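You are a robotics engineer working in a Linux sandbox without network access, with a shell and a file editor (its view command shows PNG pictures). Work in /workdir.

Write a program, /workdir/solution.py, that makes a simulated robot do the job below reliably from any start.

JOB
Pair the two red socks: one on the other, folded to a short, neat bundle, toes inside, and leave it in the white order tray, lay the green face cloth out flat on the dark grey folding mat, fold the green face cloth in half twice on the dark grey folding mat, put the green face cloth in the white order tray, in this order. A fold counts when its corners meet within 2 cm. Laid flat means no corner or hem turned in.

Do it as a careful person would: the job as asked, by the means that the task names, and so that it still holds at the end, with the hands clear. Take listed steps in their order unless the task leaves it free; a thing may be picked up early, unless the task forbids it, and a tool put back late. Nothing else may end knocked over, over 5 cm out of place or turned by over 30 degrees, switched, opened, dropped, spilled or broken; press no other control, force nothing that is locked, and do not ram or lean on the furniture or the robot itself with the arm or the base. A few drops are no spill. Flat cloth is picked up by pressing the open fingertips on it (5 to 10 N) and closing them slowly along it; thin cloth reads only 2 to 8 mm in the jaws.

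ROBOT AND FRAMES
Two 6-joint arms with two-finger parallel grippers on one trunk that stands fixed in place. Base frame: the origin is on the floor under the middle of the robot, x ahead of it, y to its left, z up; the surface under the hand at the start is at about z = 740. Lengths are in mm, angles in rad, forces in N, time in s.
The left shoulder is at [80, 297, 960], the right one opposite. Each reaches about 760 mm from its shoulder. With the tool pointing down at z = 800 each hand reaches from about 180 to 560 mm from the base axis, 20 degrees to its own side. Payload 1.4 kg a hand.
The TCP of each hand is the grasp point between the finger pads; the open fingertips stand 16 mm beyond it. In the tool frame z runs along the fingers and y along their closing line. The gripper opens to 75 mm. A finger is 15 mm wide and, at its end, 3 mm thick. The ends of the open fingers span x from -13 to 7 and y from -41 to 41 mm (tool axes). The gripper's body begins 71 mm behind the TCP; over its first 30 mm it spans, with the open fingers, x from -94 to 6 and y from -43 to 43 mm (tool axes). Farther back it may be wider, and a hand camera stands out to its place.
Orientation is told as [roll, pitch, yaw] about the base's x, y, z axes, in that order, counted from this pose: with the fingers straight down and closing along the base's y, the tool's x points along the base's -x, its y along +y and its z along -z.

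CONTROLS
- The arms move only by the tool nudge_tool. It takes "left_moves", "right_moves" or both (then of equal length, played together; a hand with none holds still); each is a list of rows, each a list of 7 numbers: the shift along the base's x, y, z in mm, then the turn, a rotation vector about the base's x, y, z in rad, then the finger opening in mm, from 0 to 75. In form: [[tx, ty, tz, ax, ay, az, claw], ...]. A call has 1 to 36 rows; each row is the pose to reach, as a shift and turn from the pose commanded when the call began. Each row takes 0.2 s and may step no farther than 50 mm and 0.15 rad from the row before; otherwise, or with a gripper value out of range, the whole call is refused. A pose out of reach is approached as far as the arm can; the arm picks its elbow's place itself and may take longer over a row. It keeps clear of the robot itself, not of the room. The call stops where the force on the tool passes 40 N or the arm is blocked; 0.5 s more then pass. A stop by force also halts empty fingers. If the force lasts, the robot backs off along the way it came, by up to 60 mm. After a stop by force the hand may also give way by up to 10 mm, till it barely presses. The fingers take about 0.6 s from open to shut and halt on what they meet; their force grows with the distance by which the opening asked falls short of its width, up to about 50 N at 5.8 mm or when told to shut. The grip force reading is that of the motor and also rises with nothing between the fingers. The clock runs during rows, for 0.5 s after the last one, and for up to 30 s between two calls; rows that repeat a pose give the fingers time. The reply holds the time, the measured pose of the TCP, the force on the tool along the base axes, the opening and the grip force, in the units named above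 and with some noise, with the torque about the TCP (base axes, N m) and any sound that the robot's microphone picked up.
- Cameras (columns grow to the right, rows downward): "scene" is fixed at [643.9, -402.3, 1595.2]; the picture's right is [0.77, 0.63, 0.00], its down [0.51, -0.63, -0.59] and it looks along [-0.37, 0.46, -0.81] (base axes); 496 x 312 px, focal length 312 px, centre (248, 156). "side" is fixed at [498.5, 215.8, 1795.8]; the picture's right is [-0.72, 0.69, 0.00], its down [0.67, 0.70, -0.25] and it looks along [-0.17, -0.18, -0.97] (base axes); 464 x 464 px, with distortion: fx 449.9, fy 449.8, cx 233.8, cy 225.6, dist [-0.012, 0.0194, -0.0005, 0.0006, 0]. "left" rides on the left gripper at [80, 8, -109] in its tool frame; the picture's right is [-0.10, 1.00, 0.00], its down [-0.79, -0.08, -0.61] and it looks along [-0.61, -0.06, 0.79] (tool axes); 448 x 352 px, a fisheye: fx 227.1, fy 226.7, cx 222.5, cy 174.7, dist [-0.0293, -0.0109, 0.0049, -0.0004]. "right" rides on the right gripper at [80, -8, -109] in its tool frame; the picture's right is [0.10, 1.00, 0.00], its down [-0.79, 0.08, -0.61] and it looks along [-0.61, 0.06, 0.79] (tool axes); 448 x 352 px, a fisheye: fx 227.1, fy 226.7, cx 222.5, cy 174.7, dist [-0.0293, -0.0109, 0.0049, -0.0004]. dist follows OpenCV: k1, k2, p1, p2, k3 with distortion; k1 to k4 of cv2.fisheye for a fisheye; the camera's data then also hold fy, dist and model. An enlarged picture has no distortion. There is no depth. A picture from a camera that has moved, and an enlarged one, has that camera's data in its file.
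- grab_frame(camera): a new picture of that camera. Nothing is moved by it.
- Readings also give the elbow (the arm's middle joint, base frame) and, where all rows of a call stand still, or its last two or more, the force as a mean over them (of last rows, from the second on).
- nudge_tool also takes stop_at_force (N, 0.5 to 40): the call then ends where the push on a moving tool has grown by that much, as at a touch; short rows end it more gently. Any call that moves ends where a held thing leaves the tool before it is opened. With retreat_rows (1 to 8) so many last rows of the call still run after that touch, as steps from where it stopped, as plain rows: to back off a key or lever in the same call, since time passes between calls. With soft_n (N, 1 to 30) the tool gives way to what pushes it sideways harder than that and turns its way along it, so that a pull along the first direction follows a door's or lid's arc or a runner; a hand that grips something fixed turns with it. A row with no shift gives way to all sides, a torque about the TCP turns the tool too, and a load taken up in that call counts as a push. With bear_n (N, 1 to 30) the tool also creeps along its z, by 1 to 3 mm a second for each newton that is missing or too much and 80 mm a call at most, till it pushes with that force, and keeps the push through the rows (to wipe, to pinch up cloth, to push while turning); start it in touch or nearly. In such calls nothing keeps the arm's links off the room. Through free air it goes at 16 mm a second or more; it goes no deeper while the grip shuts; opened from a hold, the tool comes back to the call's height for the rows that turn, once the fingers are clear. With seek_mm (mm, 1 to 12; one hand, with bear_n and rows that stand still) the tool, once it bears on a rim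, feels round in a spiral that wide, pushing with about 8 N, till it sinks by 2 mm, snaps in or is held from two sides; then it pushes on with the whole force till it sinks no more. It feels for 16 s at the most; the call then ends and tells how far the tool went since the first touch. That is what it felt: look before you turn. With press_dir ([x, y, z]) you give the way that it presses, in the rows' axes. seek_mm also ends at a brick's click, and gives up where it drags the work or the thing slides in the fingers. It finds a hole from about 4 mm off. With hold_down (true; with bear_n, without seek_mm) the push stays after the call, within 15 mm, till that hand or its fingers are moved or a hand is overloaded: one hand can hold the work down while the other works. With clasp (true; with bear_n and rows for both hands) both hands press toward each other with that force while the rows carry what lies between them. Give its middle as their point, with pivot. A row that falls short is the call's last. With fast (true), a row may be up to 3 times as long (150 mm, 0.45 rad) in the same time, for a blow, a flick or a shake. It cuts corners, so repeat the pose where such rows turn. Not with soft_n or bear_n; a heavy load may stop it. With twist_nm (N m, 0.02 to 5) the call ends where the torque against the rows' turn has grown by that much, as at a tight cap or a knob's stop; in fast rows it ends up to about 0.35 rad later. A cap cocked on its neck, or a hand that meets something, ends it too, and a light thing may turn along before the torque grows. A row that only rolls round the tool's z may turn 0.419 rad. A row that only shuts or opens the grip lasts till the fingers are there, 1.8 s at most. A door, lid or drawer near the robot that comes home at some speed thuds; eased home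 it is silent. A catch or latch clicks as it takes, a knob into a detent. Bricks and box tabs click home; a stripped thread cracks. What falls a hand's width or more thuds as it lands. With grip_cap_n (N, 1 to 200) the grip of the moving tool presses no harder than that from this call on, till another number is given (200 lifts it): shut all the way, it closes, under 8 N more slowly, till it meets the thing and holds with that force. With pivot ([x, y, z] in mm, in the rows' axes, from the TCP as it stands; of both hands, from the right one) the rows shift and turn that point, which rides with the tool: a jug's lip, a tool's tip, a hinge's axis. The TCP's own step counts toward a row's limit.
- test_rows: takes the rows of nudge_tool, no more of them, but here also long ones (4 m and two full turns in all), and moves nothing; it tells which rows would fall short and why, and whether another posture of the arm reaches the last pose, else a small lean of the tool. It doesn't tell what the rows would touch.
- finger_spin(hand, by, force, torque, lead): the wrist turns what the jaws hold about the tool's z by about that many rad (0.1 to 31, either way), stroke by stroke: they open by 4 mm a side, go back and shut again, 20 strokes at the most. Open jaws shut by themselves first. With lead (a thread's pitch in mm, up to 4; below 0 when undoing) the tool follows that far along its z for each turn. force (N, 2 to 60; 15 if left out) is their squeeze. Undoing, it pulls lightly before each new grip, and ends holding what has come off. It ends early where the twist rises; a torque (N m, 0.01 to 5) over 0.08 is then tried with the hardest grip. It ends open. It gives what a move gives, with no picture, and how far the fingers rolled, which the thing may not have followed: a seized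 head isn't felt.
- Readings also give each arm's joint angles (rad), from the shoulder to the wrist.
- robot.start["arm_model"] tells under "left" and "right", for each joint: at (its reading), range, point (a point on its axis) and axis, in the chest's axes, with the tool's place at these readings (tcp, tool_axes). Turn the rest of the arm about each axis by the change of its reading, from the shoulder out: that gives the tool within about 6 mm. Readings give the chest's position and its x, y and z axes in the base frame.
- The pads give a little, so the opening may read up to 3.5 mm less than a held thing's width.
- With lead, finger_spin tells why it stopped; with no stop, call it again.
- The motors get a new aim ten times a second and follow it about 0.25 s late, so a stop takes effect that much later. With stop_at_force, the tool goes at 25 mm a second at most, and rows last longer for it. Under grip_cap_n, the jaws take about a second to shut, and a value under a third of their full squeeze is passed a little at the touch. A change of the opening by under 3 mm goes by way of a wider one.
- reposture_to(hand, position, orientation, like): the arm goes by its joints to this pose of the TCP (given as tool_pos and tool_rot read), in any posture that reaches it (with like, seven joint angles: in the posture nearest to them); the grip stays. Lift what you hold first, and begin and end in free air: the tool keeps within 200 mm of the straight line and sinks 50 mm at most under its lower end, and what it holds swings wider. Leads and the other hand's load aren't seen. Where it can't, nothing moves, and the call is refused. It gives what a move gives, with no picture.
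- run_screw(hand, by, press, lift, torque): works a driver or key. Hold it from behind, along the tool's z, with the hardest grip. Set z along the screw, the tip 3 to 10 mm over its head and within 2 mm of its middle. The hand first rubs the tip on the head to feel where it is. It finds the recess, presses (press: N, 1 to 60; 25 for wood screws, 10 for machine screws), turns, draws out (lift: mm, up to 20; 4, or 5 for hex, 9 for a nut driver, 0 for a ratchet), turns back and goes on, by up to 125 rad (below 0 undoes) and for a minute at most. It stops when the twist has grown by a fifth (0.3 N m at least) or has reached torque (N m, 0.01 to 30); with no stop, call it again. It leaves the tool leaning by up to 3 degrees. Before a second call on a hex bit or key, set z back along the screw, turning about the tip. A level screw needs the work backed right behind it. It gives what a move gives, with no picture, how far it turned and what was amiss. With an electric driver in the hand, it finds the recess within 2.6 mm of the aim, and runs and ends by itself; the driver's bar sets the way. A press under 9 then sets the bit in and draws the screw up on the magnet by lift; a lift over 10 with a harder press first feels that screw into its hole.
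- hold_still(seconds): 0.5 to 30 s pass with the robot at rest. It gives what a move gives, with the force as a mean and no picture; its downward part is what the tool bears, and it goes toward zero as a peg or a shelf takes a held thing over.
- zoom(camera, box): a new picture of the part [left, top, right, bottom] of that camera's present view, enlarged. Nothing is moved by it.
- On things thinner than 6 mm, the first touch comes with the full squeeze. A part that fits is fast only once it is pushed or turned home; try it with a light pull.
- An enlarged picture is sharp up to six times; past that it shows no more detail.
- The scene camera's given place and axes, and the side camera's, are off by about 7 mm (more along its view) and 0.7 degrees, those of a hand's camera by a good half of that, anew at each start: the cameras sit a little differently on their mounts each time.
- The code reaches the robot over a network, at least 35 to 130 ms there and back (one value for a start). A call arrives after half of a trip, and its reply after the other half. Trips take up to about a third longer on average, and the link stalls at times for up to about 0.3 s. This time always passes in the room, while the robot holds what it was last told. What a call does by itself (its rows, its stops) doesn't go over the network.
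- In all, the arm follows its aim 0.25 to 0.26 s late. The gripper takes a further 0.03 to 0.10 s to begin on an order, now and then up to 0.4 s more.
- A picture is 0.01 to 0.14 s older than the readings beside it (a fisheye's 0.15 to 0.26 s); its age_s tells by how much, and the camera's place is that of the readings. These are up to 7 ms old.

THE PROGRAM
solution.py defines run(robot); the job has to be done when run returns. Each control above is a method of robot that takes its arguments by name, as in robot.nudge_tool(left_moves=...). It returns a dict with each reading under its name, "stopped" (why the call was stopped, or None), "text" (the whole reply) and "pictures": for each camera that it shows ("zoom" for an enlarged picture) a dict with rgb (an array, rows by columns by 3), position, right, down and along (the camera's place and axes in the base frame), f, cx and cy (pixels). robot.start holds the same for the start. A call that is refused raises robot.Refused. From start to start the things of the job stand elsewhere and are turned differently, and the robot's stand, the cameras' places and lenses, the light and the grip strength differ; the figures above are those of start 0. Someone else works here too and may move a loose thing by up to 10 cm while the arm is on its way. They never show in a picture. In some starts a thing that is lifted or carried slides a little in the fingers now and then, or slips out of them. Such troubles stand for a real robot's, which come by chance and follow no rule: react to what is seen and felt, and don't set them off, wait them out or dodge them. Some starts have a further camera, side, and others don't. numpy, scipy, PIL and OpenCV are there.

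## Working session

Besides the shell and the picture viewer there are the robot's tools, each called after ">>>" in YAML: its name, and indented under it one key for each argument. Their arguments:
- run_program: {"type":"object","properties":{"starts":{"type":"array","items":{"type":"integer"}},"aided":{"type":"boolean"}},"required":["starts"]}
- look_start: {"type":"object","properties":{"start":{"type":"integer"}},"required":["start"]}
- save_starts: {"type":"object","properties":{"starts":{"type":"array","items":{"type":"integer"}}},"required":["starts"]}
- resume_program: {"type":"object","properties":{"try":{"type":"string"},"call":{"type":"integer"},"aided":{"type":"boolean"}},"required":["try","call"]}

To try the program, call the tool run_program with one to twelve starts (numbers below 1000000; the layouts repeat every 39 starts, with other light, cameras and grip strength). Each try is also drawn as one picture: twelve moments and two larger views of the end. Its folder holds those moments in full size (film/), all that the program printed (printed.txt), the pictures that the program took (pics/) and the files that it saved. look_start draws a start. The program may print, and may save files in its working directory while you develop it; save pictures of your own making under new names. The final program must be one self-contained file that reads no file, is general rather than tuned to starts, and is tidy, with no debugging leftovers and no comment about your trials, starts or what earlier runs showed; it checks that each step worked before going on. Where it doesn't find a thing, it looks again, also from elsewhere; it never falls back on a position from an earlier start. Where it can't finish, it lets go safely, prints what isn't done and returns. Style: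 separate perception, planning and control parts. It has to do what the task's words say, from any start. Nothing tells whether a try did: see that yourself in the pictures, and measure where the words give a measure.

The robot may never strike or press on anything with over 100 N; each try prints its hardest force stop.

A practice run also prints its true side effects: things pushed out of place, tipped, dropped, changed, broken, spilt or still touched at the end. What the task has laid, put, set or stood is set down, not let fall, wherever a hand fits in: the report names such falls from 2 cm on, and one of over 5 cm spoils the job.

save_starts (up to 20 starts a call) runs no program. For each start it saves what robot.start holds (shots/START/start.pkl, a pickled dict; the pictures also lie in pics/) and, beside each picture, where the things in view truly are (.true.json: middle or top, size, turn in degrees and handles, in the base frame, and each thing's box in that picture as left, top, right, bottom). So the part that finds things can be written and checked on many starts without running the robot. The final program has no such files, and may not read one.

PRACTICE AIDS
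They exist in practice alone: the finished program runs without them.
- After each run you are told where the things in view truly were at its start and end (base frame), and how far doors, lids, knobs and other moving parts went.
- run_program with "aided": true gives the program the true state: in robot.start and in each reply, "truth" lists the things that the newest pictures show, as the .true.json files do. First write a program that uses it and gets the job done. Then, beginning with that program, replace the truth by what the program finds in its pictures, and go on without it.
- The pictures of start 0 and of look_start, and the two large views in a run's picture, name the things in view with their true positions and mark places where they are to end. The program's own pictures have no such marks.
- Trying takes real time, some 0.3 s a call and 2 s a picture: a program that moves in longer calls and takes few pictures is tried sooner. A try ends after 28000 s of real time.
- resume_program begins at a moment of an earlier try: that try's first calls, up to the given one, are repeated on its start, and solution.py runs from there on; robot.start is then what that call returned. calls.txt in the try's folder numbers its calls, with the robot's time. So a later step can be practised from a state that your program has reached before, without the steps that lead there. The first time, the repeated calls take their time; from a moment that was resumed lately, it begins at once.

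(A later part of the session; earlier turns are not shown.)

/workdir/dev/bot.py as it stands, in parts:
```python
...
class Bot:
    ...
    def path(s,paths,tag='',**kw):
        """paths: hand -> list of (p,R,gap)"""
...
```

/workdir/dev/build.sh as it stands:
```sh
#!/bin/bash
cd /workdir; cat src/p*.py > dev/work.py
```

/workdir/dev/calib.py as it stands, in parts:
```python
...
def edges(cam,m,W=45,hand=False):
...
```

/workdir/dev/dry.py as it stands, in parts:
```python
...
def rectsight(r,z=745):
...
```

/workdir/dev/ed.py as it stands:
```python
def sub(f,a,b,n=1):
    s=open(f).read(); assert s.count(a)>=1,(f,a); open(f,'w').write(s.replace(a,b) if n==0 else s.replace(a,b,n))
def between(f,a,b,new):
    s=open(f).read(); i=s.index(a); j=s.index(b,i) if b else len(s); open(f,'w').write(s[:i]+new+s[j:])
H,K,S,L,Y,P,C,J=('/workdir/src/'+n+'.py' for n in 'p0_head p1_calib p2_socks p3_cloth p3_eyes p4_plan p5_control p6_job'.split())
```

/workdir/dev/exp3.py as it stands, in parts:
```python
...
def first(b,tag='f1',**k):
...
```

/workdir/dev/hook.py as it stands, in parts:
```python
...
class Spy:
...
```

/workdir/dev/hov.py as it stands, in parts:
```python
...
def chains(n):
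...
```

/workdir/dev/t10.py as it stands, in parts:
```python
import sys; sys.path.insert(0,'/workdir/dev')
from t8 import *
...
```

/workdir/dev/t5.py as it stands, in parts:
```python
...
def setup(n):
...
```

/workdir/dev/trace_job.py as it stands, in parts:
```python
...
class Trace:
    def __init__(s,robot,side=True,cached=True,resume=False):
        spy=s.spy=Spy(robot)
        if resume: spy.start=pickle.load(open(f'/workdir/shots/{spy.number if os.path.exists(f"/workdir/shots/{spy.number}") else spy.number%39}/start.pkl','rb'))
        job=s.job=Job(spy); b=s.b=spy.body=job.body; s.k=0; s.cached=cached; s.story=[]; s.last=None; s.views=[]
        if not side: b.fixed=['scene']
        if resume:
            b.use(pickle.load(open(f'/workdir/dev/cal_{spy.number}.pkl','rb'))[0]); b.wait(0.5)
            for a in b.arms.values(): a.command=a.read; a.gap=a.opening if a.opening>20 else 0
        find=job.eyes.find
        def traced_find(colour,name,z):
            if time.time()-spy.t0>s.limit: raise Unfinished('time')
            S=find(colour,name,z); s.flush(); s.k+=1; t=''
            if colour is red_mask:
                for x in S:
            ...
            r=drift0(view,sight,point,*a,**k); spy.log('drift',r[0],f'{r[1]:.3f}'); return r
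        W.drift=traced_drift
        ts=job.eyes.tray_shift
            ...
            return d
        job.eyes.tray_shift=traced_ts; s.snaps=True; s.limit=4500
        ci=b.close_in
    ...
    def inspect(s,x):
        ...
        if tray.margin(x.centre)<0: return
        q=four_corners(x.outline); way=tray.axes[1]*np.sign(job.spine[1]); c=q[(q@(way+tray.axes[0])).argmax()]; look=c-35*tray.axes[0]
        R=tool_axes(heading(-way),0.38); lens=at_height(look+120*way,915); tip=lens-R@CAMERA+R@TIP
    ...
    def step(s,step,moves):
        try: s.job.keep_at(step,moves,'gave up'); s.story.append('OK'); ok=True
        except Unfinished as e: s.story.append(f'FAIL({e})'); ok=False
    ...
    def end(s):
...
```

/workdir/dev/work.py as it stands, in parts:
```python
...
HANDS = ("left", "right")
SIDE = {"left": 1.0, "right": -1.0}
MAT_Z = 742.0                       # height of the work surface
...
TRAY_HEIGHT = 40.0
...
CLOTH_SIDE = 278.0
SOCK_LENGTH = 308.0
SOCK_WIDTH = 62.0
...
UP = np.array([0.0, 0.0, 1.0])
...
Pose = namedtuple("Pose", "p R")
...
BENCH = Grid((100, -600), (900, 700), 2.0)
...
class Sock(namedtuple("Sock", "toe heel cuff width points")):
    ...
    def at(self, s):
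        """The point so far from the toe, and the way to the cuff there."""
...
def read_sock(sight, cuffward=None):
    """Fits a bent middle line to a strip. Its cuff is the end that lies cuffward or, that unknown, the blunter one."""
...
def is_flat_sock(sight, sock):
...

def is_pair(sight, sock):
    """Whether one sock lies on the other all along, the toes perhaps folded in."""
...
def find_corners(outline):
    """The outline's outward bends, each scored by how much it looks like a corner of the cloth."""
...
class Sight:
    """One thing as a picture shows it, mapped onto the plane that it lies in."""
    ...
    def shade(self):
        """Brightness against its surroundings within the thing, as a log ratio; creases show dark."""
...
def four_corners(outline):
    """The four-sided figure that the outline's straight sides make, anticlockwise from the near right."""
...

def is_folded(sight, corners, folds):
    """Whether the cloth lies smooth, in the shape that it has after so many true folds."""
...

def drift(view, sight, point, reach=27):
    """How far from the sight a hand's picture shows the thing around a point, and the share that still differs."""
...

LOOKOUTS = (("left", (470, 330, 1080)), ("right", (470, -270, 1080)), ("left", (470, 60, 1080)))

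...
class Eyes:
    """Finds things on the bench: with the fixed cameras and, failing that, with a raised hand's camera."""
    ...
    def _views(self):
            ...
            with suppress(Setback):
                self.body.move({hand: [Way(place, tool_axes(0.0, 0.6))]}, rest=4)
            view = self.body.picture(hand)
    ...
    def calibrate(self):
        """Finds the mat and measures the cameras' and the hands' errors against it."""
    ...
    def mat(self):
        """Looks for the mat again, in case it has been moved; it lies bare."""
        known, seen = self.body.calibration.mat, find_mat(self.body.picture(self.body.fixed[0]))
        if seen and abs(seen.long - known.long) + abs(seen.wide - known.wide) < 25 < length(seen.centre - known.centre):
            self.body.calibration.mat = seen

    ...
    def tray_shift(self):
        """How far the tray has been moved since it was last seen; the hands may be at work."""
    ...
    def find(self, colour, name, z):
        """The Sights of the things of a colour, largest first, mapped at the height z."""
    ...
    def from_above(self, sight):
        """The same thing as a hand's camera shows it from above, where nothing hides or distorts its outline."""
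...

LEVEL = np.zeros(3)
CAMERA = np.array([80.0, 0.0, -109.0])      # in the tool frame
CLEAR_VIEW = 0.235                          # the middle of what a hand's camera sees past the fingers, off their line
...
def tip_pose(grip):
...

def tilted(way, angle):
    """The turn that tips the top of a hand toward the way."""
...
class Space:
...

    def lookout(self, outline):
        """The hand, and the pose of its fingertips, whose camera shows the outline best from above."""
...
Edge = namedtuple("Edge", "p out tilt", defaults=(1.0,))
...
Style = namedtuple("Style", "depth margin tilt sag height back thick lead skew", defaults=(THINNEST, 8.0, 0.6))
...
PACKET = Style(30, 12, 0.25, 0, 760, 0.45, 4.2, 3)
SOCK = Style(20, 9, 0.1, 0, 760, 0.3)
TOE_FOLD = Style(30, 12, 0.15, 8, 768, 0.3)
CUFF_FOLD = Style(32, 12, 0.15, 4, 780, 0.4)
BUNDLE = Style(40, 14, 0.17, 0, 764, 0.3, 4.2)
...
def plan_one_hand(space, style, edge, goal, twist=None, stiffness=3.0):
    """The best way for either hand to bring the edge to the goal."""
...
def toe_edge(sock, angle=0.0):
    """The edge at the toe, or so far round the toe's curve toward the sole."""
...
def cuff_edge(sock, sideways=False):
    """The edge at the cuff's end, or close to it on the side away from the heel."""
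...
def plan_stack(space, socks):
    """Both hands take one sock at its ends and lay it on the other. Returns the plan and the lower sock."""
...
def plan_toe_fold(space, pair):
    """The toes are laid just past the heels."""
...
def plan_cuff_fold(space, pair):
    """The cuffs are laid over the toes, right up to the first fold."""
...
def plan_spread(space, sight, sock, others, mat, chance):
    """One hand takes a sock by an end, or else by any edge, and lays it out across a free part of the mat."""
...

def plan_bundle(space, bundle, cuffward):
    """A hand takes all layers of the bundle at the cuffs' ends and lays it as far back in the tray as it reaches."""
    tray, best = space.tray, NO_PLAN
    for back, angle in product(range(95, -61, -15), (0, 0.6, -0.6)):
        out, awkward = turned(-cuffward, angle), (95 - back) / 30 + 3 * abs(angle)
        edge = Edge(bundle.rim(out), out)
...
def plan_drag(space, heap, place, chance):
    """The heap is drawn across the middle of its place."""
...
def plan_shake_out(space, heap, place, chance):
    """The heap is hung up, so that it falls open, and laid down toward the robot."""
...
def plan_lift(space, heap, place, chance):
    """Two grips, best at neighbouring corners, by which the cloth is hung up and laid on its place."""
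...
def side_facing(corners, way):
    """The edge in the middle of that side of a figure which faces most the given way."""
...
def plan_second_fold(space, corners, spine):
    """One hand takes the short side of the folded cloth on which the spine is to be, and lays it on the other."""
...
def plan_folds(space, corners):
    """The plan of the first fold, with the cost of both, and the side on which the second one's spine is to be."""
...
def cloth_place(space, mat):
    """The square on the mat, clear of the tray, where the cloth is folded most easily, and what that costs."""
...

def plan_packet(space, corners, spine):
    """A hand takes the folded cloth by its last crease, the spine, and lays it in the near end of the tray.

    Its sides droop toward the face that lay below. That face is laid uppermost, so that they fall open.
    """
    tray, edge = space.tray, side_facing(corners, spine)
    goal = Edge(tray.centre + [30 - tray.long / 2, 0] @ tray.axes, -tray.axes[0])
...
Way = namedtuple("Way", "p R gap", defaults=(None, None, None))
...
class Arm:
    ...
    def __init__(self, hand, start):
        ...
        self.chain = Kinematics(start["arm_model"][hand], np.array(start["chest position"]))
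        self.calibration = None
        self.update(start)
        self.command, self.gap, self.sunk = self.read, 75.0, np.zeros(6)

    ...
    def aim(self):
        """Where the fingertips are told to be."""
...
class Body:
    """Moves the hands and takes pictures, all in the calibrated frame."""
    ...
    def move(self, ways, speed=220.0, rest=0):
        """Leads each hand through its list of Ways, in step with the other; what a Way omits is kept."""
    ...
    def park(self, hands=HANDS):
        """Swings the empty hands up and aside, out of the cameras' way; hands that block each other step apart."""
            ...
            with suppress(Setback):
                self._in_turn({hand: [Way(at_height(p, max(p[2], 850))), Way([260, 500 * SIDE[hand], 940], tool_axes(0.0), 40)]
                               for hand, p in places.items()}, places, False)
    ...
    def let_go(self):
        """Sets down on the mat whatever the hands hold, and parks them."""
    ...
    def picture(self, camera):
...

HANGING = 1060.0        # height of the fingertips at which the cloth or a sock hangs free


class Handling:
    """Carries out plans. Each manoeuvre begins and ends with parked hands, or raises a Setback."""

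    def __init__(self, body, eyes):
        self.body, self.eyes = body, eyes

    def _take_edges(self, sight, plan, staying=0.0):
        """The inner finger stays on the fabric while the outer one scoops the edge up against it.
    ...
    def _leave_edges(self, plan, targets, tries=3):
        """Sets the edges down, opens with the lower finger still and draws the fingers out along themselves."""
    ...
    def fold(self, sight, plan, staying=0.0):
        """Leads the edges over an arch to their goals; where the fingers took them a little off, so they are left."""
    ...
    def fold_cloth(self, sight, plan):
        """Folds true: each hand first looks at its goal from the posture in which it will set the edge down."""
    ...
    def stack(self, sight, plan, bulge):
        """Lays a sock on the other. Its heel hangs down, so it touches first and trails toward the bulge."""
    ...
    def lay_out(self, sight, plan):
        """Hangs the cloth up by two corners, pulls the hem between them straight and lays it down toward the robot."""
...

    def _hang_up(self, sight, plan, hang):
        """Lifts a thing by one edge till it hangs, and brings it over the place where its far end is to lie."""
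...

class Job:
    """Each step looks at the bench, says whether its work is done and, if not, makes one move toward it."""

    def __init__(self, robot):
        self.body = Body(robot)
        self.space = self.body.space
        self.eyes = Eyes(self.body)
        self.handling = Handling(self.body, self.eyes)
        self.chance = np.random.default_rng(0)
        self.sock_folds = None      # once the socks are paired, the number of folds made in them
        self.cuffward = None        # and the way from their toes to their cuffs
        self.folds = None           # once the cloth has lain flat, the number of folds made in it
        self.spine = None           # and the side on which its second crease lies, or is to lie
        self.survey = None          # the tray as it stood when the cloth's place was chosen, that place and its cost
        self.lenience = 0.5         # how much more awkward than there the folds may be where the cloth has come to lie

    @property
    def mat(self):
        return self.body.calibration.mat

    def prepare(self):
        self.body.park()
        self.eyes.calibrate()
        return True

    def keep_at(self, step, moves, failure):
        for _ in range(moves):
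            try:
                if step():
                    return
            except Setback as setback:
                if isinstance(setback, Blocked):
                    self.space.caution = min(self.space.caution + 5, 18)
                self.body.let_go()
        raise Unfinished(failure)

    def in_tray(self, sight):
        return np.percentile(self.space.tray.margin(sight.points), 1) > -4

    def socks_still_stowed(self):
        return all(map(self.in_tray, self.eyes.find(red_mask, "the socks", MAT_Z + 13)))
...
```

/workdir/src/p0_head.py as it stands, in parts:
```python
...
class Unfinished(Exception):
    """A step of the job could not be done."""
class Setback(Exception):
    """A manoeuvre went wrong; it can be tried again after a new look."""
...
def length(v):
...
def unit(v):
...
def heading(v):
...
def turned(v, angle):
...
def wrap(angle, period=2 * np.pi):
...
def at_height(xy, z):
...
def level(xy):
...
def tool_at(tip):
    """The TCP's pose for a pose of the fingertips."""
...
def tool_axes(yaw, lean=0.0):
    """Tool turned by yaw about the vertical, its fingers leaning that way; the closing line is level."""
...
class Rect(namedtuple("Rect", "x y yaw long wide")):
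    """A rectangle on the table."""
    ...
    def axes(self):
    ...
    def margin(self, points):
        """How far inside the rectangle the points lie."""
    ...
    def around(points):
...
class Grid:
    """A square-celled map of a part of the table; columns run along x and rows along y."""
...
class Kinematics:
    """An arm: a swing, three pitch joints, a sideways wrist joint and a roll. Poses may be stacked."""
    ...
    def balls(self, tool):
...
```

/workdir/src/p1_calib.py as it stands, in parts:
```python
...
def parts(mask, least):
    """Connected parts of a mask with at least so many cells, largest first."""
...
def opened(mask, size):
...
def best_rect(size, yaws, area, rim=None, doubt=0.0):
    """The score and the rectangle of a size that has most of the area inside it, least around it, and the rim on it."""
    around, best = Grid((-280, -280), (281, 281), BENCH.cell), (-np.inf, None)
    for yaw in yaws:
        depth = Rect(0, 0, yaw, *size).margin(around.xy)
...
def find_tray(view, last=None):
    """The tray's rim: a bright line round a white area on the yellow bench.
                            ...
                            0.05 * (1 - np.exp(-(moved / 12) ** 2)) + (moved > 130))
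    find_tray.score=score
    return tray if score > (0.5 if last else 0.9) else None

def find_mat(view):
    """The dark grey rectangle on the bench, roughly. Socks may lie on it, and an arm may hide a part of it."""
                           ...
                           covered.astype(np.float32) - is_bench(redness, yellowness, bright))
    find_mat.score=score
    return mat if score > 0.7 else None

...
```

```bash
cd /workdir; cat > /tmp/e.py <<'E'
import sys; sys.path.insert(0,'/workdir/dev')
from ed import *
sub(K,"    find_mat.score=score\n",""); sub(K,"    find_tray.score=score\n","")
sub(K,"    around, best = Grid((-280, -280), (281, 281), BENCH.cell), (-np.inf, None)\n",
      "    reach = BENCH.cell * np.ceil((np.hypot(*size) / 2 + 20) / BENCH.cell)\n    around, best = Grid((-reach, -reach), (reach + 1, reach + 1), BENCH.cell), (-np.inf, None)\n")
sub(K,"mat if score > 0.7 else","mat if score > 0.65 else")
# lookouts and parking
sub(Y,'''(("left", (470, 330, 1080)), ("right", (470, -270, 1080)), ("left", (470, 60, 1080)))''','''(("left", (270, 60, 1030)), ("right", (270, -220, 1030)), ("left", (270, 340, 1030)))''')
sub(Y,"tool_axes(0.0, 0.6))]}, rest=4)","tool_axes(0.0, 0.25))]}, rest=4)")
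sub(Y,'''        known, seen = self.body.calibration.mat, find_mat(self.body.picture(self.body.fixed[0]))
        if seen and abs(seen.long - known.long) + abs(seen.wide - known.wide) < 25 < length(seen.centre - known.centre):
''','''        seen = find_mat(self.body.picture(self.body.fixed[0]))
        if seen and length(seen.centre - self.body.calibration.mat.centre) > 20:
''')
sub(P,'''    def lookout(self, outline):''','''    def parking(self, hand, lens):
        """The pose of an idle hand: beside the work or, where it would hide that from the camera, high above it."""
        beside = Pose(np.array([260, 500 * SIDE[hand], 940]), tool_axes(0.0))
        rays = unit(at_height(WORK_AREA.xy, MAT_Z) - lens)[..., None, :]
        hidden = (length(np.cross(rays, self.chains[hand].balls(tool_at(beside)) - lens)) < Kinematics.RADII).any(-1)
        return beside if hidden.mean() < 0.03 else Pose(np.array([330, 400 * SIDE[hand], 1230]), tool_axes(0.0, 1.3))

    def lookout(self, outline):''')
sub(P,"LEVEL = np.zeros(3)\n","WORK_AREA = Grid((220, -380), (620, 450), 20.0)\n")
sub(C,'''        self.calibration = None

    def use(''','''        self.parks = {hand: self.space.parking(hand, self.plain[self.fixed[0]].position) for hand in HANDS}
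        self.calibration = None

    def use(''')
sub(C,'''Way([260, 500 * SIDE[hand], 940], tool_axes(0.0), 40)]''','''Way(*self.parks[hand], 40)]''')
# socks
between(S,'def is_pair',None,'''def is_pair(sight, pair, folds):
    """Whether one sock lies on the other all along: at full length or, after a fold, with the toes turned in."""
    shortest, longest = (0.87, 1.12) if folds == 0 else (0.56, 0.8)
    return shortest < pair.size / SOCK_LENGTH < longest and sight.area < SOCK_WIDTH * (pair.size + 70)


def is_bundle(sight):
    return Rect.around(sight.outline).long < 138 and sight.area < 0.57 * SOCK_LENGTH * SOCK_WIDTH
''')
sub(P,"TOE_FOLD = Style(30, 12, 0.15, 8, 768, 0.3)","TOE_FOLD = Style(30, 12, 0.15, 8, 768, 0.3, 2.4)")
sub(P,"CUFF_FOLD = Style(32, 12, 0.15, 4, 780, 0.4)","CUFF_FOLD = Style(32, 12, 0.15, 4, 780, 0.4, 2.4)")
sub(P,'''def plan_bundle(space, bundle, cuffward):
    """A hand takes all layers of the bundle at the cuffs' ends and lays it as far back in the tray as it reaches."""''','''def plan_bundle(space, bundle, side):
    """A hand takes all layers of the bundle on the given side and lays it as far back in the tray as it reaches."""''')
sub(P,"turned(-cuffward, angle)","turned(side, angle)")
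between(P,'def plan_packet',None,'''def plan_packet(space, corners, spine):
    """A hand takes the folded cloth by its last crease, the spine, and lays it in the near end of the tray."""
    tray, edge = space.tray, side_facing(corners, spine)
    goal = Edge(tray.centre + [30 - tray.long / 2, 0] @ tray.axes, -tray.axes[0])
    return plan_one_hand(space, PACKET, edge, goal, wrap(heading(goal.out) - heading(edge.out)), 1.0)
''')
between(L,'def is_folded','def drift','''def is_folded(sight, corners, folds, slack=0.0):
    """Whether the cloth lies smooth, in the shape that it has after so many true folds."""
    sides = length(corners - np.roll(corners, -1, 0))
    cut_off = cKDTree(sight.outline).query(corners)[0].max()
    if folds == 0:
        return sides.min() > 265 and np.ptp(sides) < 13 and cut_off < 10 and (sight.shade() < -0.08).sum() < 900
    deep, wide = sides[::2], sides[1::2]
    if folds == 1:
        return 128 < deep.min() and deep.max() < 150 and 265 < wide.min() and wide.max() < 305 and cut_off < 18
    return 134 - slack < sides.min() and sides.max() < 164 + slack / 4 and cut_off < 15 + slack


''')
# laying down
sub(J,'''HANGING = 1060.0        # height of the fingertips at which the cloth or a sock hangs free
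''','''HANGING = 1060.0        # height of the fingertips at which the cloth or a sock hangs free

# Paths for laying down what hangs from a hand: how far ahead of their goal and how far above it the fingertips pass,
# in lengths of the thing, and the share of their tilt that they have there. The stiff folded cloth is held upright
# and already moves as it touches down, so that its far end trails and does not curl under.
LIMP = ((1, 0.9, 1), (0.25, 0.17, 1), (0, 0, 1))
STIFF = ((1.14, 1.13, 0), (0.77, 0.91, 0), (0.41, 0.58, 0.2), (0.16, 0.26, 0.65), (0, 0, 1))
''')
between(J,'    def _hang_up','# ====','''    def _hang_up(self, sight, plan, hang, path):
        """Lifts a thing by one edge till it hangs, and brings it over the beginning of the path."""
        (hand, first), (last,) = *plan.first.items(), plan.last.values()
        inward, ahead = level(sight.centre - first.p[:2]), -level(plan.goals[hand].out)
        over, (on, _, share) = MAT_Z + TRAY_HEIGHT + hang + 35, path[0]
        self._take_edges(sight, plan)
        self.body.move({hand: [Way(first.p + inward + 0.8 * hang * UP, less_tilted(first, share)),
                               Way(at_height(first.p + 1.6 * inward, over)),
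                               Way(at_height(last.p + on * hang * ahead, over), less_tilted(last, share))]},
                       speed=130, rest=1)

    def _lay_down(self, plan, hang, path, shift=0.0):
        """Lowers a hanging thing on its far end and lays it down from there."""
        (hand, last), = plan.last.items()
        target, ahead = last.p + shift, -level(plan.goals[hand].out)
        ways = [Way(target + hang * (on * ahead + up * UP) + 8 * UP, less_tilted(last, share)) for on, up, share in path]
        self.body.move({hand: [Way(at_height(ways[0].p, self.body.arms[hand].aim.p[2]))] + ways}, speed=110, rest=1)
        self._leave_edges(plan, {hand: target})

    def spread(self, sight, plan):
        """Hangs a sock or the cloth up by one point, so that it falls open, and lays it down at full length."""
        self._hang_up(sight, plan, SOCK_LENGTH - 40, LIMP)
        self._lay_down(plan, SOCK_LENGTH - 40, LIMP)

    def stow(self, sight, plan, path):
        """Carries a folded thing, hanging by one side, to the tray, which may have been moved meanwhile."""
        (hand, first), = plan.first.items()
        hang = ((first.p[:2] - sight.points) @ plan.edges[hand].out).max()
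        self._hang_up(sight, plan, hang, path)
        self._lay_down(plan, hang, path, self.eyes.tray_shift())


''')
sub(P,'''def tilted(way, angle):''','''def less_tilted(grip, share):
    """The tool's axes with a share of the grip's tilt."""
    return tip_pose(grip._replace(tilt=share * grip.tilt)).R


def tilted(way, angle):''')
between(J,'class Job:',None,'''class Job:
    """Each step looks at the bench, says whether its work is done and, if not, makes one move toward it."""

    def __init__(self, robot):
        self.body = Body(robot)
        self.space = self.body.space
        self.eyes = Eyes(self.body)
        self.handling = Handling(self.body, self.eyes)
        self.chance = np.random.default_rng(0)
        self.setbacks = 0           # moves in a row that went wrong; after a few, the work on that thing begins anew
        self.sock_folds = None      # once the socks are paired, the number of folds seen in them
        self.cuffward = None        # and the way from their toes to their cuffs
        self.socks_stowed = False
        self.folds = None           # once the cloth has lain flat, the number of folds seen in it
        self.spine = None           # and the side on which its second crease lies, or is to lie
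        self.survey = None          # the tray as it stood when the cloth's place was chosen, that place and its cost
        self.lenience = 0.5         # how much more awkward than there the folds may be where the cloth has come to lie
        self.set_down = 0           # how often the thing that was folded last has been set down in the tray
        self.held_side = None       # and the side by which it was brought there

    @property
    def mat(self):
        return self.body.calibration.mat

    def do(self):
        self.keep_at(self.prepare, 3)
        self.keep_at(self.sock_step, 24)
        self.eyes.mat()
        self.keep_at(self.cloth_step, 36)
        self.socks_stowed = all(map(self.in_tray, self.eyes.find(red_mask, "the socks", MAT_Z + 13)))
        if not self.socks_stowed:
            self.keep_at(self.sock_step, 12)

    def undone(self):
        steps = {"pair the socks, fold them and leave them in the tray": self.socks_stowed,
                 "lay the face cloth out flat": self.folds is not None,
                 "fold the face cloth in half twice": self.folds == 2,
                 "put the face cloth in the tray": self.folds == 2 and self.set_down > 0}
        return [step for step, done in steps.items() if not done]

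    def keep_at(self, step, moves):
        for _ in range(moves):
            try:
                if step():
                    return
                self.setbacks = 0
            except Setback as setback:
                self.setbacks += 1
                if isinstance(setback, Blocked):
                    self.space.caution = min(self.space.caution + 5, 18)
                self.body.let_go()
        raise Unfinished(f"a step did not work in {moves} moves")

    def prepare(self):
        self.body.park()
        self.eyes.calibrate()
        return True

    def feasible(self, plan):
        return np.isfinite(plan.cost) and self.setbacks < 4

    @staticmethod
    def carry_out(manoeuvre, sight, plan):
        if np.isinf(plan.cost):
            raise Setback("there is no way to reach it")
        manoeuvre(sight, plan)

    def in_tray(self, sight):
        return np.percentile(self.space.tray.margin(sight.points), 1) > -4

    def side_to_take(self, sight, side):
        """The side by which a folded thing is taken: on the tray, the one by which it was brought."""
        return side if self.held_side is None or self.space.tray.margin(sight.centre) < 0 else self.held_side

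    def is_stowed(self, sight, plan, neat=True):
        """A thing that fell into the tray or lies untidily there is laid down once more, if it can be taken."""
        return self.in_tray(sight) and (self.set_down >= (1 if neat else 2) or not self.feasible(plan))

    def stow(self, sight, plan, path):
        (_, self.held_side, _), = plan.goals.values()
        self.handling.stow(sight, plan, path)
        self.set_down += 1

    def sock_step(self):
        self.eyes.tray()
        sights = self.eyes.find(red_mask, "the socks", MAT_Z + 6 + 3.5 * (self.sock_folds or 0))
        together = len(sights) == 1 and self.sock_folds is not None
        if together:
            sight = sights[0] = self.eyes.from_above(sights[0])
            if self.sock_folds > 0 and is_bundle(sight):
                self.sock_folds = 2
                plan = plan_bundle(self.space, sight, self.side_to_take(sight, -self.cuffward))
                self.socks_stowed = self.is_stowed(sight, plan)
                if self.socks_stowed or self.feasible(plan):
                    return self.socks_stowed or self.stow(sight, plan, LIMP)
            elif self.fold_socks(sight, read_sock(sight, self.cuffward)):
                return False
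        self.sock_folds, self.cuffward = 0 if together else None, None
        socks = [read_sock(sight) for sight in sights]
        if len(socks) == 2 and all(map(is_flat_sock, sights, socks)):
            plan, lower = plan_stack(self.space, socks)
            if self.feasible(plan):
                self.sock_folds, self.cuffward = 0, unit(lower.cuff - lower.toe)
                return self.handling.stack(sights[socks[0] is lower], plan, lower.bulge)
        return self.sort_socks(sights, socks)

    def fold_socks(self, sight, pair):
        """Makes the fold that is next, the toes first and then the cuffs, if the pair lies fit for it."""
        if is_pair(sight, pair, 0):
            self.sock_folds, plan, far = 0, plan_toe_fold(self.space, pair), pair.cuff
        elif self.cuffward is not None and is_pair(sight, pair, 1):
            self.sock_folds, plan, far = 1, plan_cuff_fold(self.space, pair), pair.at(0.45 * pair.size)[0]
        else:
            return False
        if self.feasible(plan):
            self.cuffward, self.set_down = unit(far - pair.toe), 0
            self.handling.fold(sight, plan)
        return self.feasible(plan)

    def sort_socks(self, sights, socks):
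        """Lays out anew the sock that lies worst."""
        def neatness(k):
            lie = (socks[k].cuff[1] - socks[k].toe[1]) / 600
            return is_flat_sock(sights[k], socks[k]) + lie + self.chance.normal(0, 0.1)

        k = min(range(len(socks)), key=neatness)
        others = np.concatenate([sight.points[::20] for sight in sights if len(sights) == 1 or sight is not sights[k]])
        plan = plan_spread(self.space, sights[k], socks[k], others, self.mat, self.chance)
        return self.carry_out(self.handling.spread, sights[k], plan)

    def cloth_step(self):
        tray = self.eyes.tray()
        if self.survey is None or length(tray.centre - self.survey[0].centre) > 12:
            self.survey = (tray, *cloth_place(self.space, self.mat))
        _, place, ease = self.survey
        sight = self.eyes.find(green_mask, "the face cloth", MAT_Z + 2 + 2.5 * (self.folds or 0))[0]
        if self.folds is not None or sight.area > 0.85 * CLOTH_SIDE ** 2:
            sight = self.eyes.from_above(sight)
        corners = four_corners(sight.outline)
        on_mat = self.mat.margin(corners).min() > min(0, self.mat.margin(place.corners).min()) - 7
        if is_folded(sight, corners, 0) and on_mat:
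            plan, self.spine = plan_folds(self.space, corners)
            if self.feasible(plan) and plan.cost < ease + self.lenience:
                self.folds = self.set_down = 0
                return self.handling.fold_cloth(sight, plan)
            self.lenience += 0.4
        elif self.folds in (0, 1) and is_folded(sight, corners, 1):
            self.folds, plan = 1, plan_second_fold(self.space, corners, self.spine)
            if self.feasible(plan):
                return self.handling.fold_cloth(sight, plan)
        elif self.folds in (1, 2) and is_folded(sight, corners, 2, 14 * (self.folds == 2)):
            self.folds, plan = 2, plan_packet(self.space, corners, self.side_to_take(sight, self.spine))
            if self.is_stowed(sight, plan, is_folded(sight, corners, 2)):
                return True
            if self.feasible(plan):
                return self.stow(sight, plan, STIFF)
        doubled, self.folds = self.folds is not None and sight.area < 0.62 * CLOTH_SIDE ** 2, None
        return self.open_out(sight, place, doubled)

    def open_out(self, sight, place, doubled):
        """Makes one move toward a cloth that lies flat on its place."""
        in_tray = self.space.tray.margin(sight.points).max() > 0
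        if not in_tray and length(sight.centre - place.centre) > 170:
            return self.carry_out(self.handling.drag, sight, plan_drag(self.space, sight, place, self.chance))
        if not in_tray and not doubled and sight.area > self.chance.uniform(0.3, 0.5) * CLOTH_SIDE ** 2:
            plan = plan_lift(self.space, sight, place, self.chance)
            if self.feasible(plan):
                return self.handling.lay_out(sight, plan)
        return self.carry_out(self.handling.spread, sight, plan_shake_out(self.space, sight, place, self.chance))


def run(robot):
    job = Job(robot)
    try:
        job.do()
    except (Unfinished, robot.Refused) as reason:
        job.body.let_go()
        print(f"Stopped: {reason}. Not done: {'; '.join(job.undone())}.")
    else:
        print("Done: the socks and the face cloth are folded and in the tray.")
''')
E
python3 /tmp/e.py; bash dev/build.sh; python3 -c "import sys; sys.path.insert(0,'dev'); import work"; grep -n "LEVEL" src/*.py; grep -h "LOOK [23] " runs/03[56]*/log.txt | awk '{print $3,$8}' | sort | tr '\n' ' '; python3 dev/gaps.py 035 036 | cut -c1-220 | head -12
```

```text
2 s302] 2 s303] 2 s303] 2 s306] 2 s308] 2 s310] 2 s310] 2 s310] 2 s310] 2 s311] 2 s311] 2 s311] 2 s312] 2 s312] 2 s312] 2 s312] 2 s313] 2 s314] 2 s317] 2 s319] 2 s320] 2 s321] 2 s332] 3 s186] 3 s194] 3 s196] 3 s196] 3 s196] 3 s197] 3 s197] 3 s199] 3 s200] 3 s202] 3 s202] 3 s202] 3 s203] 3 s203] 3 s204] 3 s205] 3 s206] 3 s215] 3 s215] 3 s217] 3 s218] 3 s218] 3 s218] 195  stack:2.2/2.4>2.2/2.0> toe:3.5>3.2>3.2> cuff:3.3>3.3> stow:7.7>7.7>
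196  stack:2.1/2.1>2.0/2.1> toe:2.8>2.8>2.8> cuff:3.4>3.3> stow:6.8>6.5>
197  stack:1.8/2.1>1.8/2.1> toe:3.2>3.2>3.2> cuff:3.0>2.9> stow:7.6>7.5>
199  stack:1.8/2.1>1.8/2.1> toe:3.7>3.6>3.6> cuff:2.8>2.8> stow:7.3>7.2>
200  stack:1.7/1.9>1.7/1.9> toe:2.8>2.8>2.8> cuff:4.0>3.9> stow:7.4>7.1>
207  stack:1.9/1.8>1.8/1.8> toe:3.3>3.3>3.3> cuff:3.4>3.4> stow:7.8>7.8>
215  stack:2.2/1.7>2.2/1.7> toe:3.0>2.9>2.9> cuff:3.3>3.6> stow:6.9>6.8>
217  stack:1.9/2.0>1.9/2.0> toe:3.4>3.4>3.4> cuff:4.0>3.6> stow:7.5>7.3>
219  stack:1.8/2.2>1.8/2.2> toe:2.7>2.7>2.7> cuff:3.3>3.3> stow:7.6>7.5>
224  stack:1.8/1.8>1.8/1.8> toe:3.0>3.0>3.0> cuff:2.7>2.7> stow:4.7>4.6>
227  stack:2.5/1.7>2.5/1.7> toe:3.1>3.1>3.1> cuff:3.4>3.3> stow:6.1>6.0>
231  stack:1.9/1.7>1.8/1.7> toe:2.8>2.8>2.8> cuff:3.2>2.9> stow:7.5>7.5>
```

```bash
cd /workdir; cat > dev/fuzz.py <<'E'
import sys; sys.path.insert(0,'/workdir/dev')
from t5 import *
import traceback,collections,warnings
warnings.simplefilter('error')
rng=np.random.default_rng(int(sys.argv[1])); errs=collections.Counter()
sp,mat,tray,S,socks=setup(5)
for k in range(int(sys.argv[2])):
    g=Grid((200,-250),(700,250),1.); m=np.zeros((500,500),np.uint8)
    kind=rng.integers(4)
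    if kind==0: cv2.ellipse(m,(250,250),(int(rng.uniform(20,150)),int(rng.uniform(20,80))),rng.uniform(0,180),0,360,1,-1)
    if kind==1: cv2.polylines(m,[(250+np.cumsum(rng.normal(0,60,(rng.integers(2,6),2)),0)).astype(np.int32)],False,1,int(rng.uniform(8,70)))
    if kind==2: cv2.fillPoly(m,[(250+rng.normal(0,rng.uniform(30,110),(rng.integers(3,9),2))).astype(np.int32)],1)
    if kind==3: m=(cv2.GaussianBlur(rng.normal(0,1,(500,500)),(0,0),rng.uniform(8,30))>0.004).astype(np.uint8)
    P=parts(opened(m,3),3000)
    if not P: continue
    top=np.where(P[-1][...,None],[160,40,40],[80,80,90]).astype(np.uint8); s=Sight(g,top,P[-1],748,red_mask)
    tests=dict(sock=lambda:[(is_flat_sock(s,x),is_pair(s,x,0),toe_edge(x),cuff_edge(x),np.isfinite(np.r_[x.toe,x.heel,x.cuff,x.width]).all() or 1/0) for x in (read_sock(s),read_sock(s,np.array([0,1.])))],four=lambda:[is_folded(s,four_corners(s.outline),f) for f in range(3)],corners=lambda:find_corners(s.outline),look=lambda:sp.lookout(s.outline))
    for name,f in tests.items():
        try: f()
        except Exception as e: errs[name,kind,repr(e)[:70],traceback.extract_tb(e.__traceback__)[min(3,len(traceback.extract_tb(e.__traceback__))-1)].line[:70]]+=1
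for e in errs.items(): print(e)
E
time python3 dev/fuzz.py 0 500
```

```text
Exception ignored in: <_io.FileIO name='/workdir/shots/5/start.pkl' mode='rb' closefd=True>
Traceback (most recent call last):
  File "/workdir/dev/t5.py", line 7, in setup
    st=pickle.load(open(f'/workdir/shots/{n}/start.pkl','rb'))
ResourceWarning: unclosed file <_io.BufferedReader name='/workdir/shots/5/start.pkl'>
Exception ignored in: <_io.FileIO name='/workdir/shots/5/pics/000_side.true.json' mode='rb' closefd=True>
Traceback (most recent call last):
  File "/workdir/dev/t5.py", line 8, in setup
    T=json.load(open(glob.glob(f'/workdir/shots/{n}/**/*side.true.json',recursive=True)[0])); T=T if isinstance(T,list) else T['things']
ResourceWarning: unclosed file <_io.TextIOWrapper name='/workdir/shots/5/pics/000_side.true.json' mode='r' encoding='UTF-8'>

real	0m19.895s
user	0m20.144s
sys	0m0.289s
```

```bash
cd /workdir; python3 - <<'E'
import sys; sys.path.insert(0,'/workdir/dev')
from ed import *
T='/workdir/dev/trace_job.py'
sub(T,"s.job.keep_at(step,moves,'gave up')","s.job.keep_at(step,moves)")
sub(T,"way=tray.axes[1]*np.sign(job.spine[1])","way=-tray.axes[1]*np.sign(job.spine[1])")
sub(T,"        if not side: b.fixed=['scene']\n","        if not side: b.fixed=['scene']; b.parks={h:b.space.parking(h,b.plain['scene'].position) for h in HANDS}\n")
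sub(T,"s.limit=4500","s.limit=5400")
between(J,'    def fold_socks','    def sort_socks','''    def fold_socks(self, sight, pair):
        """Makes the next fold, of the toes first and then of the cuffs. Says whether the pair lay fit for one."""
        if is_pair(sight, pair, 0):
            self.sock_folds, plan, far = 0, plan_toe_fold(self.space, pair), pair.cuff
        elif self.cuffward is not None and is_pair(sight, pair, 1):
            self.sock_folds, plan, far = 1, plan_cuff_fold(self.space, pair), pair.at(0.45 * pair.size)[0]
        else:
            return False
        if not self.feasible(plan):
            return False
        self.cuffward, self.set_down = unit(far - pair.toe), 0
        self.handling.fold(sight, plan)
        return True

''')
E
cat > dev/sol_job.py <<'E'
import sys; sys.path.insert(0,'/workdir/dev')
from trace_job import *
def run(robot):
    n=Spy(robot).number
    if robot.start['clock']>1:
        T=Trace(robot,resume=True); T.job.sock_folds=1; T.job.cuffward=np.array([0.2,0.98]); T.step(T.job.sock_step,14); return T.end()
    T=Trace(robot,side=n not in(241,1038,1011,1018),cached=False); T.prepare()
    if T.step(T.job.sock_step,12):
        m=T.job.mat; T.job.eyes.mat()
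        if m is not T.job.mat: T.story.append('MATMOVED')
        T.step(T.job.cloth_step,16)
    T.end()
E
bash dev/build.sh; cp dev/sol_job.py solution.py; sed -n 58,66p runs/036_start254/log.txt | cut -c1-150; sed -n 72,80p runs/036_start254/calls.txt | cut -c1-100; cat dev/dry.py | head -30
```

```text
#72 [109|1105] nudge  R2 [ 429.9 -128.7  782.8] Fz=-4.8 g=2.3/46
#73 [109|1120] nudge  R1 [ 430.  -132.6  782.4] Fz=-4.4 g=2.3/46
close_in r [-2.2 21.   4.7] > [-0.1  0.5  2.4]
#74 [111|1151] nudge  R5 [ 424.6 -170.7  828.7] Fz=-2.3 g=29.6/0
#75 [114|1165] nudge  R12 [ 259.3 -496.   936.8] Fz=-2.9 g=39.7/0
== LOOK 4 call 78 [a14.1 179x116 s192] at [ 438.1 -136.7] tray [402. 214.]
#80 [121|1188] nudge  R24 [ 407.5 -104.4  904. ] Fz=2.6 g=39.7/0
#83 [126|1201] nudge  R23 [ 258.2 -499.7  940.7] Fz=-2.2 g=39.7/0
== ABOVE a13.8 180x113 at [ 437.2 -135.4] off [-0.9  1.3]
72 108.6 s nudge_tool
73 109.4 s nudge_tool
74 110.9 s nudge_tool
75 113.9 s nudge_tool
76 114.0 s grab_frame
77 115.7 s grab_frame
78 115.8 s zoom
79 115.8 s zoom
80 121.2 s nudge_tool
"""dry run of the manoeuvres on a perfect robot: reports infeasible plans and bad rows"""
import sys; sys.path.insert(0,'/workdir/dev')
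from t5 import *
import types
class Fake:
    class Refused(Exception): pass
    def __init__(s,n):
        s.start=pickle.load(open(f'/workdir/shots/{n}/start.pkl','rb')); s.r=dict(s.start); s.bad=[]; s.tag=''; s.rows=0
    def nudge_tool(s,**kw):
        b=s.body; poses={h:[b.arms[h].command] for h in HANDS}
        for h in HANDS:
            c=b.arms[h].command
            for m in kw.get(h+'_moves',[]): poses[h].append(Pose(c.p+m[:3],turn(m[3:6])@c.R))
            if h+'_moves' in kw:
                P=poses[h][-1]; s.r[h+'_tool_pos']=P.p; s.r[h+'_tool_rot']=Rotation.from_matrix(P.R@tool_axes(0).T).as_euler('xyz'); s.r[h+'_finger_gap']=max(kw[h+'_moves'][-1][6],6)
        n=max(map(len,poses.values())); s.rows+=n-1; B={}
        for h in HANDS:
            L=poses[h]+poses[h][-1:]*(n-len(poses[h])); T=Pose(np.array([p.p for p in L]),np.array([p.R for p in L])); ch=b.arms[h].chain
            _,sl,roll=ch.solve(T); B[h]=ch.balls(T)
            if h+'_moves' not in kw: continue
            k=sl.argmin()
            if sl[k]<(0.03 if 'grip_cap_n' not in kw else 0.0): s.bad.append(f'{s.tag}:{h[0]} slack{sl[k]:.2f}@{T.p[k]}')
            if np.abs(roll).max()>ch.most_roll-.01 or np.abs(np.diff(roll)).max()>.5: s.bad.append(f'{s.tag}:{h[0]} roll')
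            if b.space._off_robot(B[h]).min()<-8: s.bad.append(f'{s.tag}:{h[0]} robot{b.space._off_robot(B[h]).min():.0f}')
            if 'grip_cap_n' not in kw and b.space._off_bench(B[h]).min()<2: s.bad.append(f'{s.tag}:{h[0]} bench{b.space._off_bench(B[h]).min():.0f}@{T.p[b.space._off_bench(B[h]).argmin()]}row{b.space._off_bench(B[h]).argmin()}of{n}')
            tip=T.p+T.R@TIP; m=b.space.tray.margin(tip)
            if ((m>-8)&(m<14)&(tip[:,2]<788)).any(): s.bad.append(f'{s.tag}:{h[0]} rim')
        d=(length(B['left'][:,:,None]-B['right'][:,None])-Kinematics.RADII[:,None]-Kinematics.RADII).min()
        if d<-6: s.bad.append(f'{s.tag}:arms{d:.0f}')
        s.r['stopped']=None; return s.r
```

```bash
cd /workdir; python3 - <<'E'
import sys; sys.path.insert(0,'/workdir/dev')
from ed import *
sub(J,"        elif self.cuffward is not None and is_pair(sight, pair, 1):","        elif self.cuffward is not None and self.sock_folds < 2 and is_pair(sight, pair, 1):")
sub(J,"        self.handling.fold(sight, plan)\n        return True","        self.handling.fold(sight, plan)\n        self.sock_folds += 1\n        return True")
sub(J,"# once the socks are paired, the number of folds seen in them","# once the socks are paired, the number of folds made in them")
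sub('/workdir/dev/sol_job.py',"T.job.sock_folds=1;","T.job.sock_folds=2;")
E
bash dev/build.sh; cp dev/sol_job.py solution.py; sed -n 30,80p dev/dry.py
```

```text
        s.r['stopped']=None; return s.r
def rectsight(r,z=745):
    g=Grid(r.centre-230,r.centre+230,1.); return Sight(g,np.zeros(g.xy.shape[:2]+(3,),np.uint8),r.margin(g.xy)>0,z,green_mask)
def go(n,rng,reps=2):
    sp,mat,tray,S,socks=setup(n); F=Fake(n); job=Job(F); b=F.body=job.body; b.space.tray=tray; sp=b.space; Hd=job.handling
    job.eyes.recheck=lambda s,g:g; job.eyes.tray_shift=lambda:LEVEL; b.park(); F.bad=[]; costs={}
    def do(tag,f,sight,plan,*a):
        F.tag=tag; costs.setdefault(tag,[]).append(round(float(plan.cost),1))
        if np.isfinite(plan.cost): f(sight,plan,*a)
    def look(sight):
        F.tag='look'; h,pose=sp.lookout(sight.outline); b.move({h:[Way(at_height(pose.p,max(pose.p[2],920)),pose.R),Way(*pose)]}); b.park([h])
    pl=cloth_place(sp,mat)[0]; job.eyes.aimed=lambda s,g:g
    for _ in range(reps):
        r=Rect(*(pl.centre+rng.normal(0,7,2)),rng.normal(0,.03),278,278); x=rectsight(r); q=r.corners; look(x)
        P,spine=plan_folds(sp,q); do('f1',Hd.fold_cloth,x,P); do('relay',Hd.lay_out,x,plan_lift(sp,x,pl,rng))
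        r=Rect(*(r.centre-70*r.axes[0]),r.yaw,139,284); x=rectsight(r); look(x); P=plan_second_fold(sp,r.corners,spine); do('f2',Hd.fold_cloth,x,P)
        do('shake',Hd.spread,x,plan_shake_out(sp,x,pl,rng))
        if P.first:
            r=Rect(*(r.centre+70*next(iter(P.goals.values())).out),r.yaw,142,146); x=rectsight(r); look(x); do('pk',Hd.stow,x,plan_packet(sp,r.corners,next(iter(P.edges.values())).out))
        x=rectsight(Rect(*(tray.centre-70*tray.axes[0]),tray.yaw+.2,142,146)); look(x); do('out',Hd.spread,x,plan_shake_out(sp,x,pl,rng))
        x=rectsight(Rect(*(mat.centre+[rng.normal(0,30),-280]),rng.uniform(0,3),220,170)); do('drag',Hd.drag,x,plan_drag(sp,x,pl,rng))
        x=rectsight(Rect(*(pl.centre+[0,-50]),rng.uniform(0,3),250,230)); do('lay',Hd.lay_out,x,plan_lift(sp,x,pl,rng))
    print(n,mat.centre,' '.join(f'{k}{max(v)}' for k,v in costs.items() if max(v)>2.5),'|',' '.join(dict.fromkeys(F.bad))[:420],flush=True)
if __name__=='__main__':
    for n in map(int,sys.argv[1].split(',')): go(n,np.random.default_rng(n))
```

```bash
cd /workdir; python3 - <<'E'
import sys; sys.path.insert(0,'/workdir/dev')
from ed import *
D='/workdir/dev/dry.py'
sub(D,"lambda:LEVEL","lambda:0.")
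sub(D,"next(iter(P.edges.values())).out))\n","""next(iter(P.edges.values())).out),STIFF)
        x=rectsight(Rect(*(tray.centre-(170-30-72)*tray.axes[0]),tray.yaw,142,146)); do('restow',Hd.stow,x,plan_packet(sp,four_corners(x.outline),-tray.axes[0]),STIFF)
""")
sub(D,"reps=2","reps=1")
E
(python3 dev/dry.py 0,2,4,6,8,10,12,14,16,18,20,22,24,26,28,30,32,34,36,38 > /tmp/a.txt & python3 dev/dry.py 1,3,5,7,9,11,13,15,17,19,21,23,25,27,29,31,33,35,37 > /tmp/b.txt; wait); sort -n /tmp/a.txt /tmp/b.txt | cut -c1-200
```

```text
0 [350. 130.]  | 
1 [500. -70.]  | restow:r bench0@[360. 179. 725.]row3of4
2 [450. -20.]  | restow:r bench-3@[312. 227. 722.]row3of4
3 [350.  80.]  | 
4 [400.  80.] restowinf | 
5 [500.  30.]  | 
6 [450.  80.] restowinf | 
7 [350.  80.] restowinf | 
8 [500. -20.] restowinf | 
9 [500.  80.] restowinf | drag:l slack0.02@[ 402. -186.  762.]
10 [450. -20.]  | restow:r bench-3@[312. 227. 722.]row3of4
11 [450. 130.]  | 
12 [500. 130.] restowinf | f1:l bench-2@[563. 265. 733.]row3of4
13 [450.  80.] restowinf | 
14 [400. 130.] restowinf | 
15 [400.  80.]  | 
16 [450. -20.]  | restow:r bench-3@[312. 227. 722.]row3of4
17 [500.  30.] restowinf | 
18 [500.  30.] restowinf | 
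19 [500.  30.] restowinf | 
20 [350. -70.]  | 
21 [350. -70.]  | 
22 [500. 130.]  | 
23 [450.  30.] restowinf | 
24 [400. -20.]  | restow:r bench0@[275. 212. 725.]row3of4
25 [450. 130.] restowinf | 
26 [450.  80.] restowinf | 
27 [450.  80.] restowinf | 
28 [500.  30.] restowinf | 
29 [500. -70.]  | f1:l bench-6@[559.  72. 728.]row2of3 restow:r bench0@[360. 179. 725.]row3of4
30 [400. -20.]  | restow:r bench-1@[264. 226. 724.]row3of4
31 [450. 130.] restowinf | 
32 [350.  80.]  | 
33 [400.  80.] restowinf | 
34 [400.  80.] restowinf | 
35 [450. -20.]  | restow:r bench-3@[312. 227. 722.]row3of4
36 [500. -70.]  | restow:r bench0@[360. 179. 725.]row3of4
37 [500. -20.] restowinf | f1:l bench-6@[572. 105. 728.]row2of3
38 [350. 130.] restowinf | 
```

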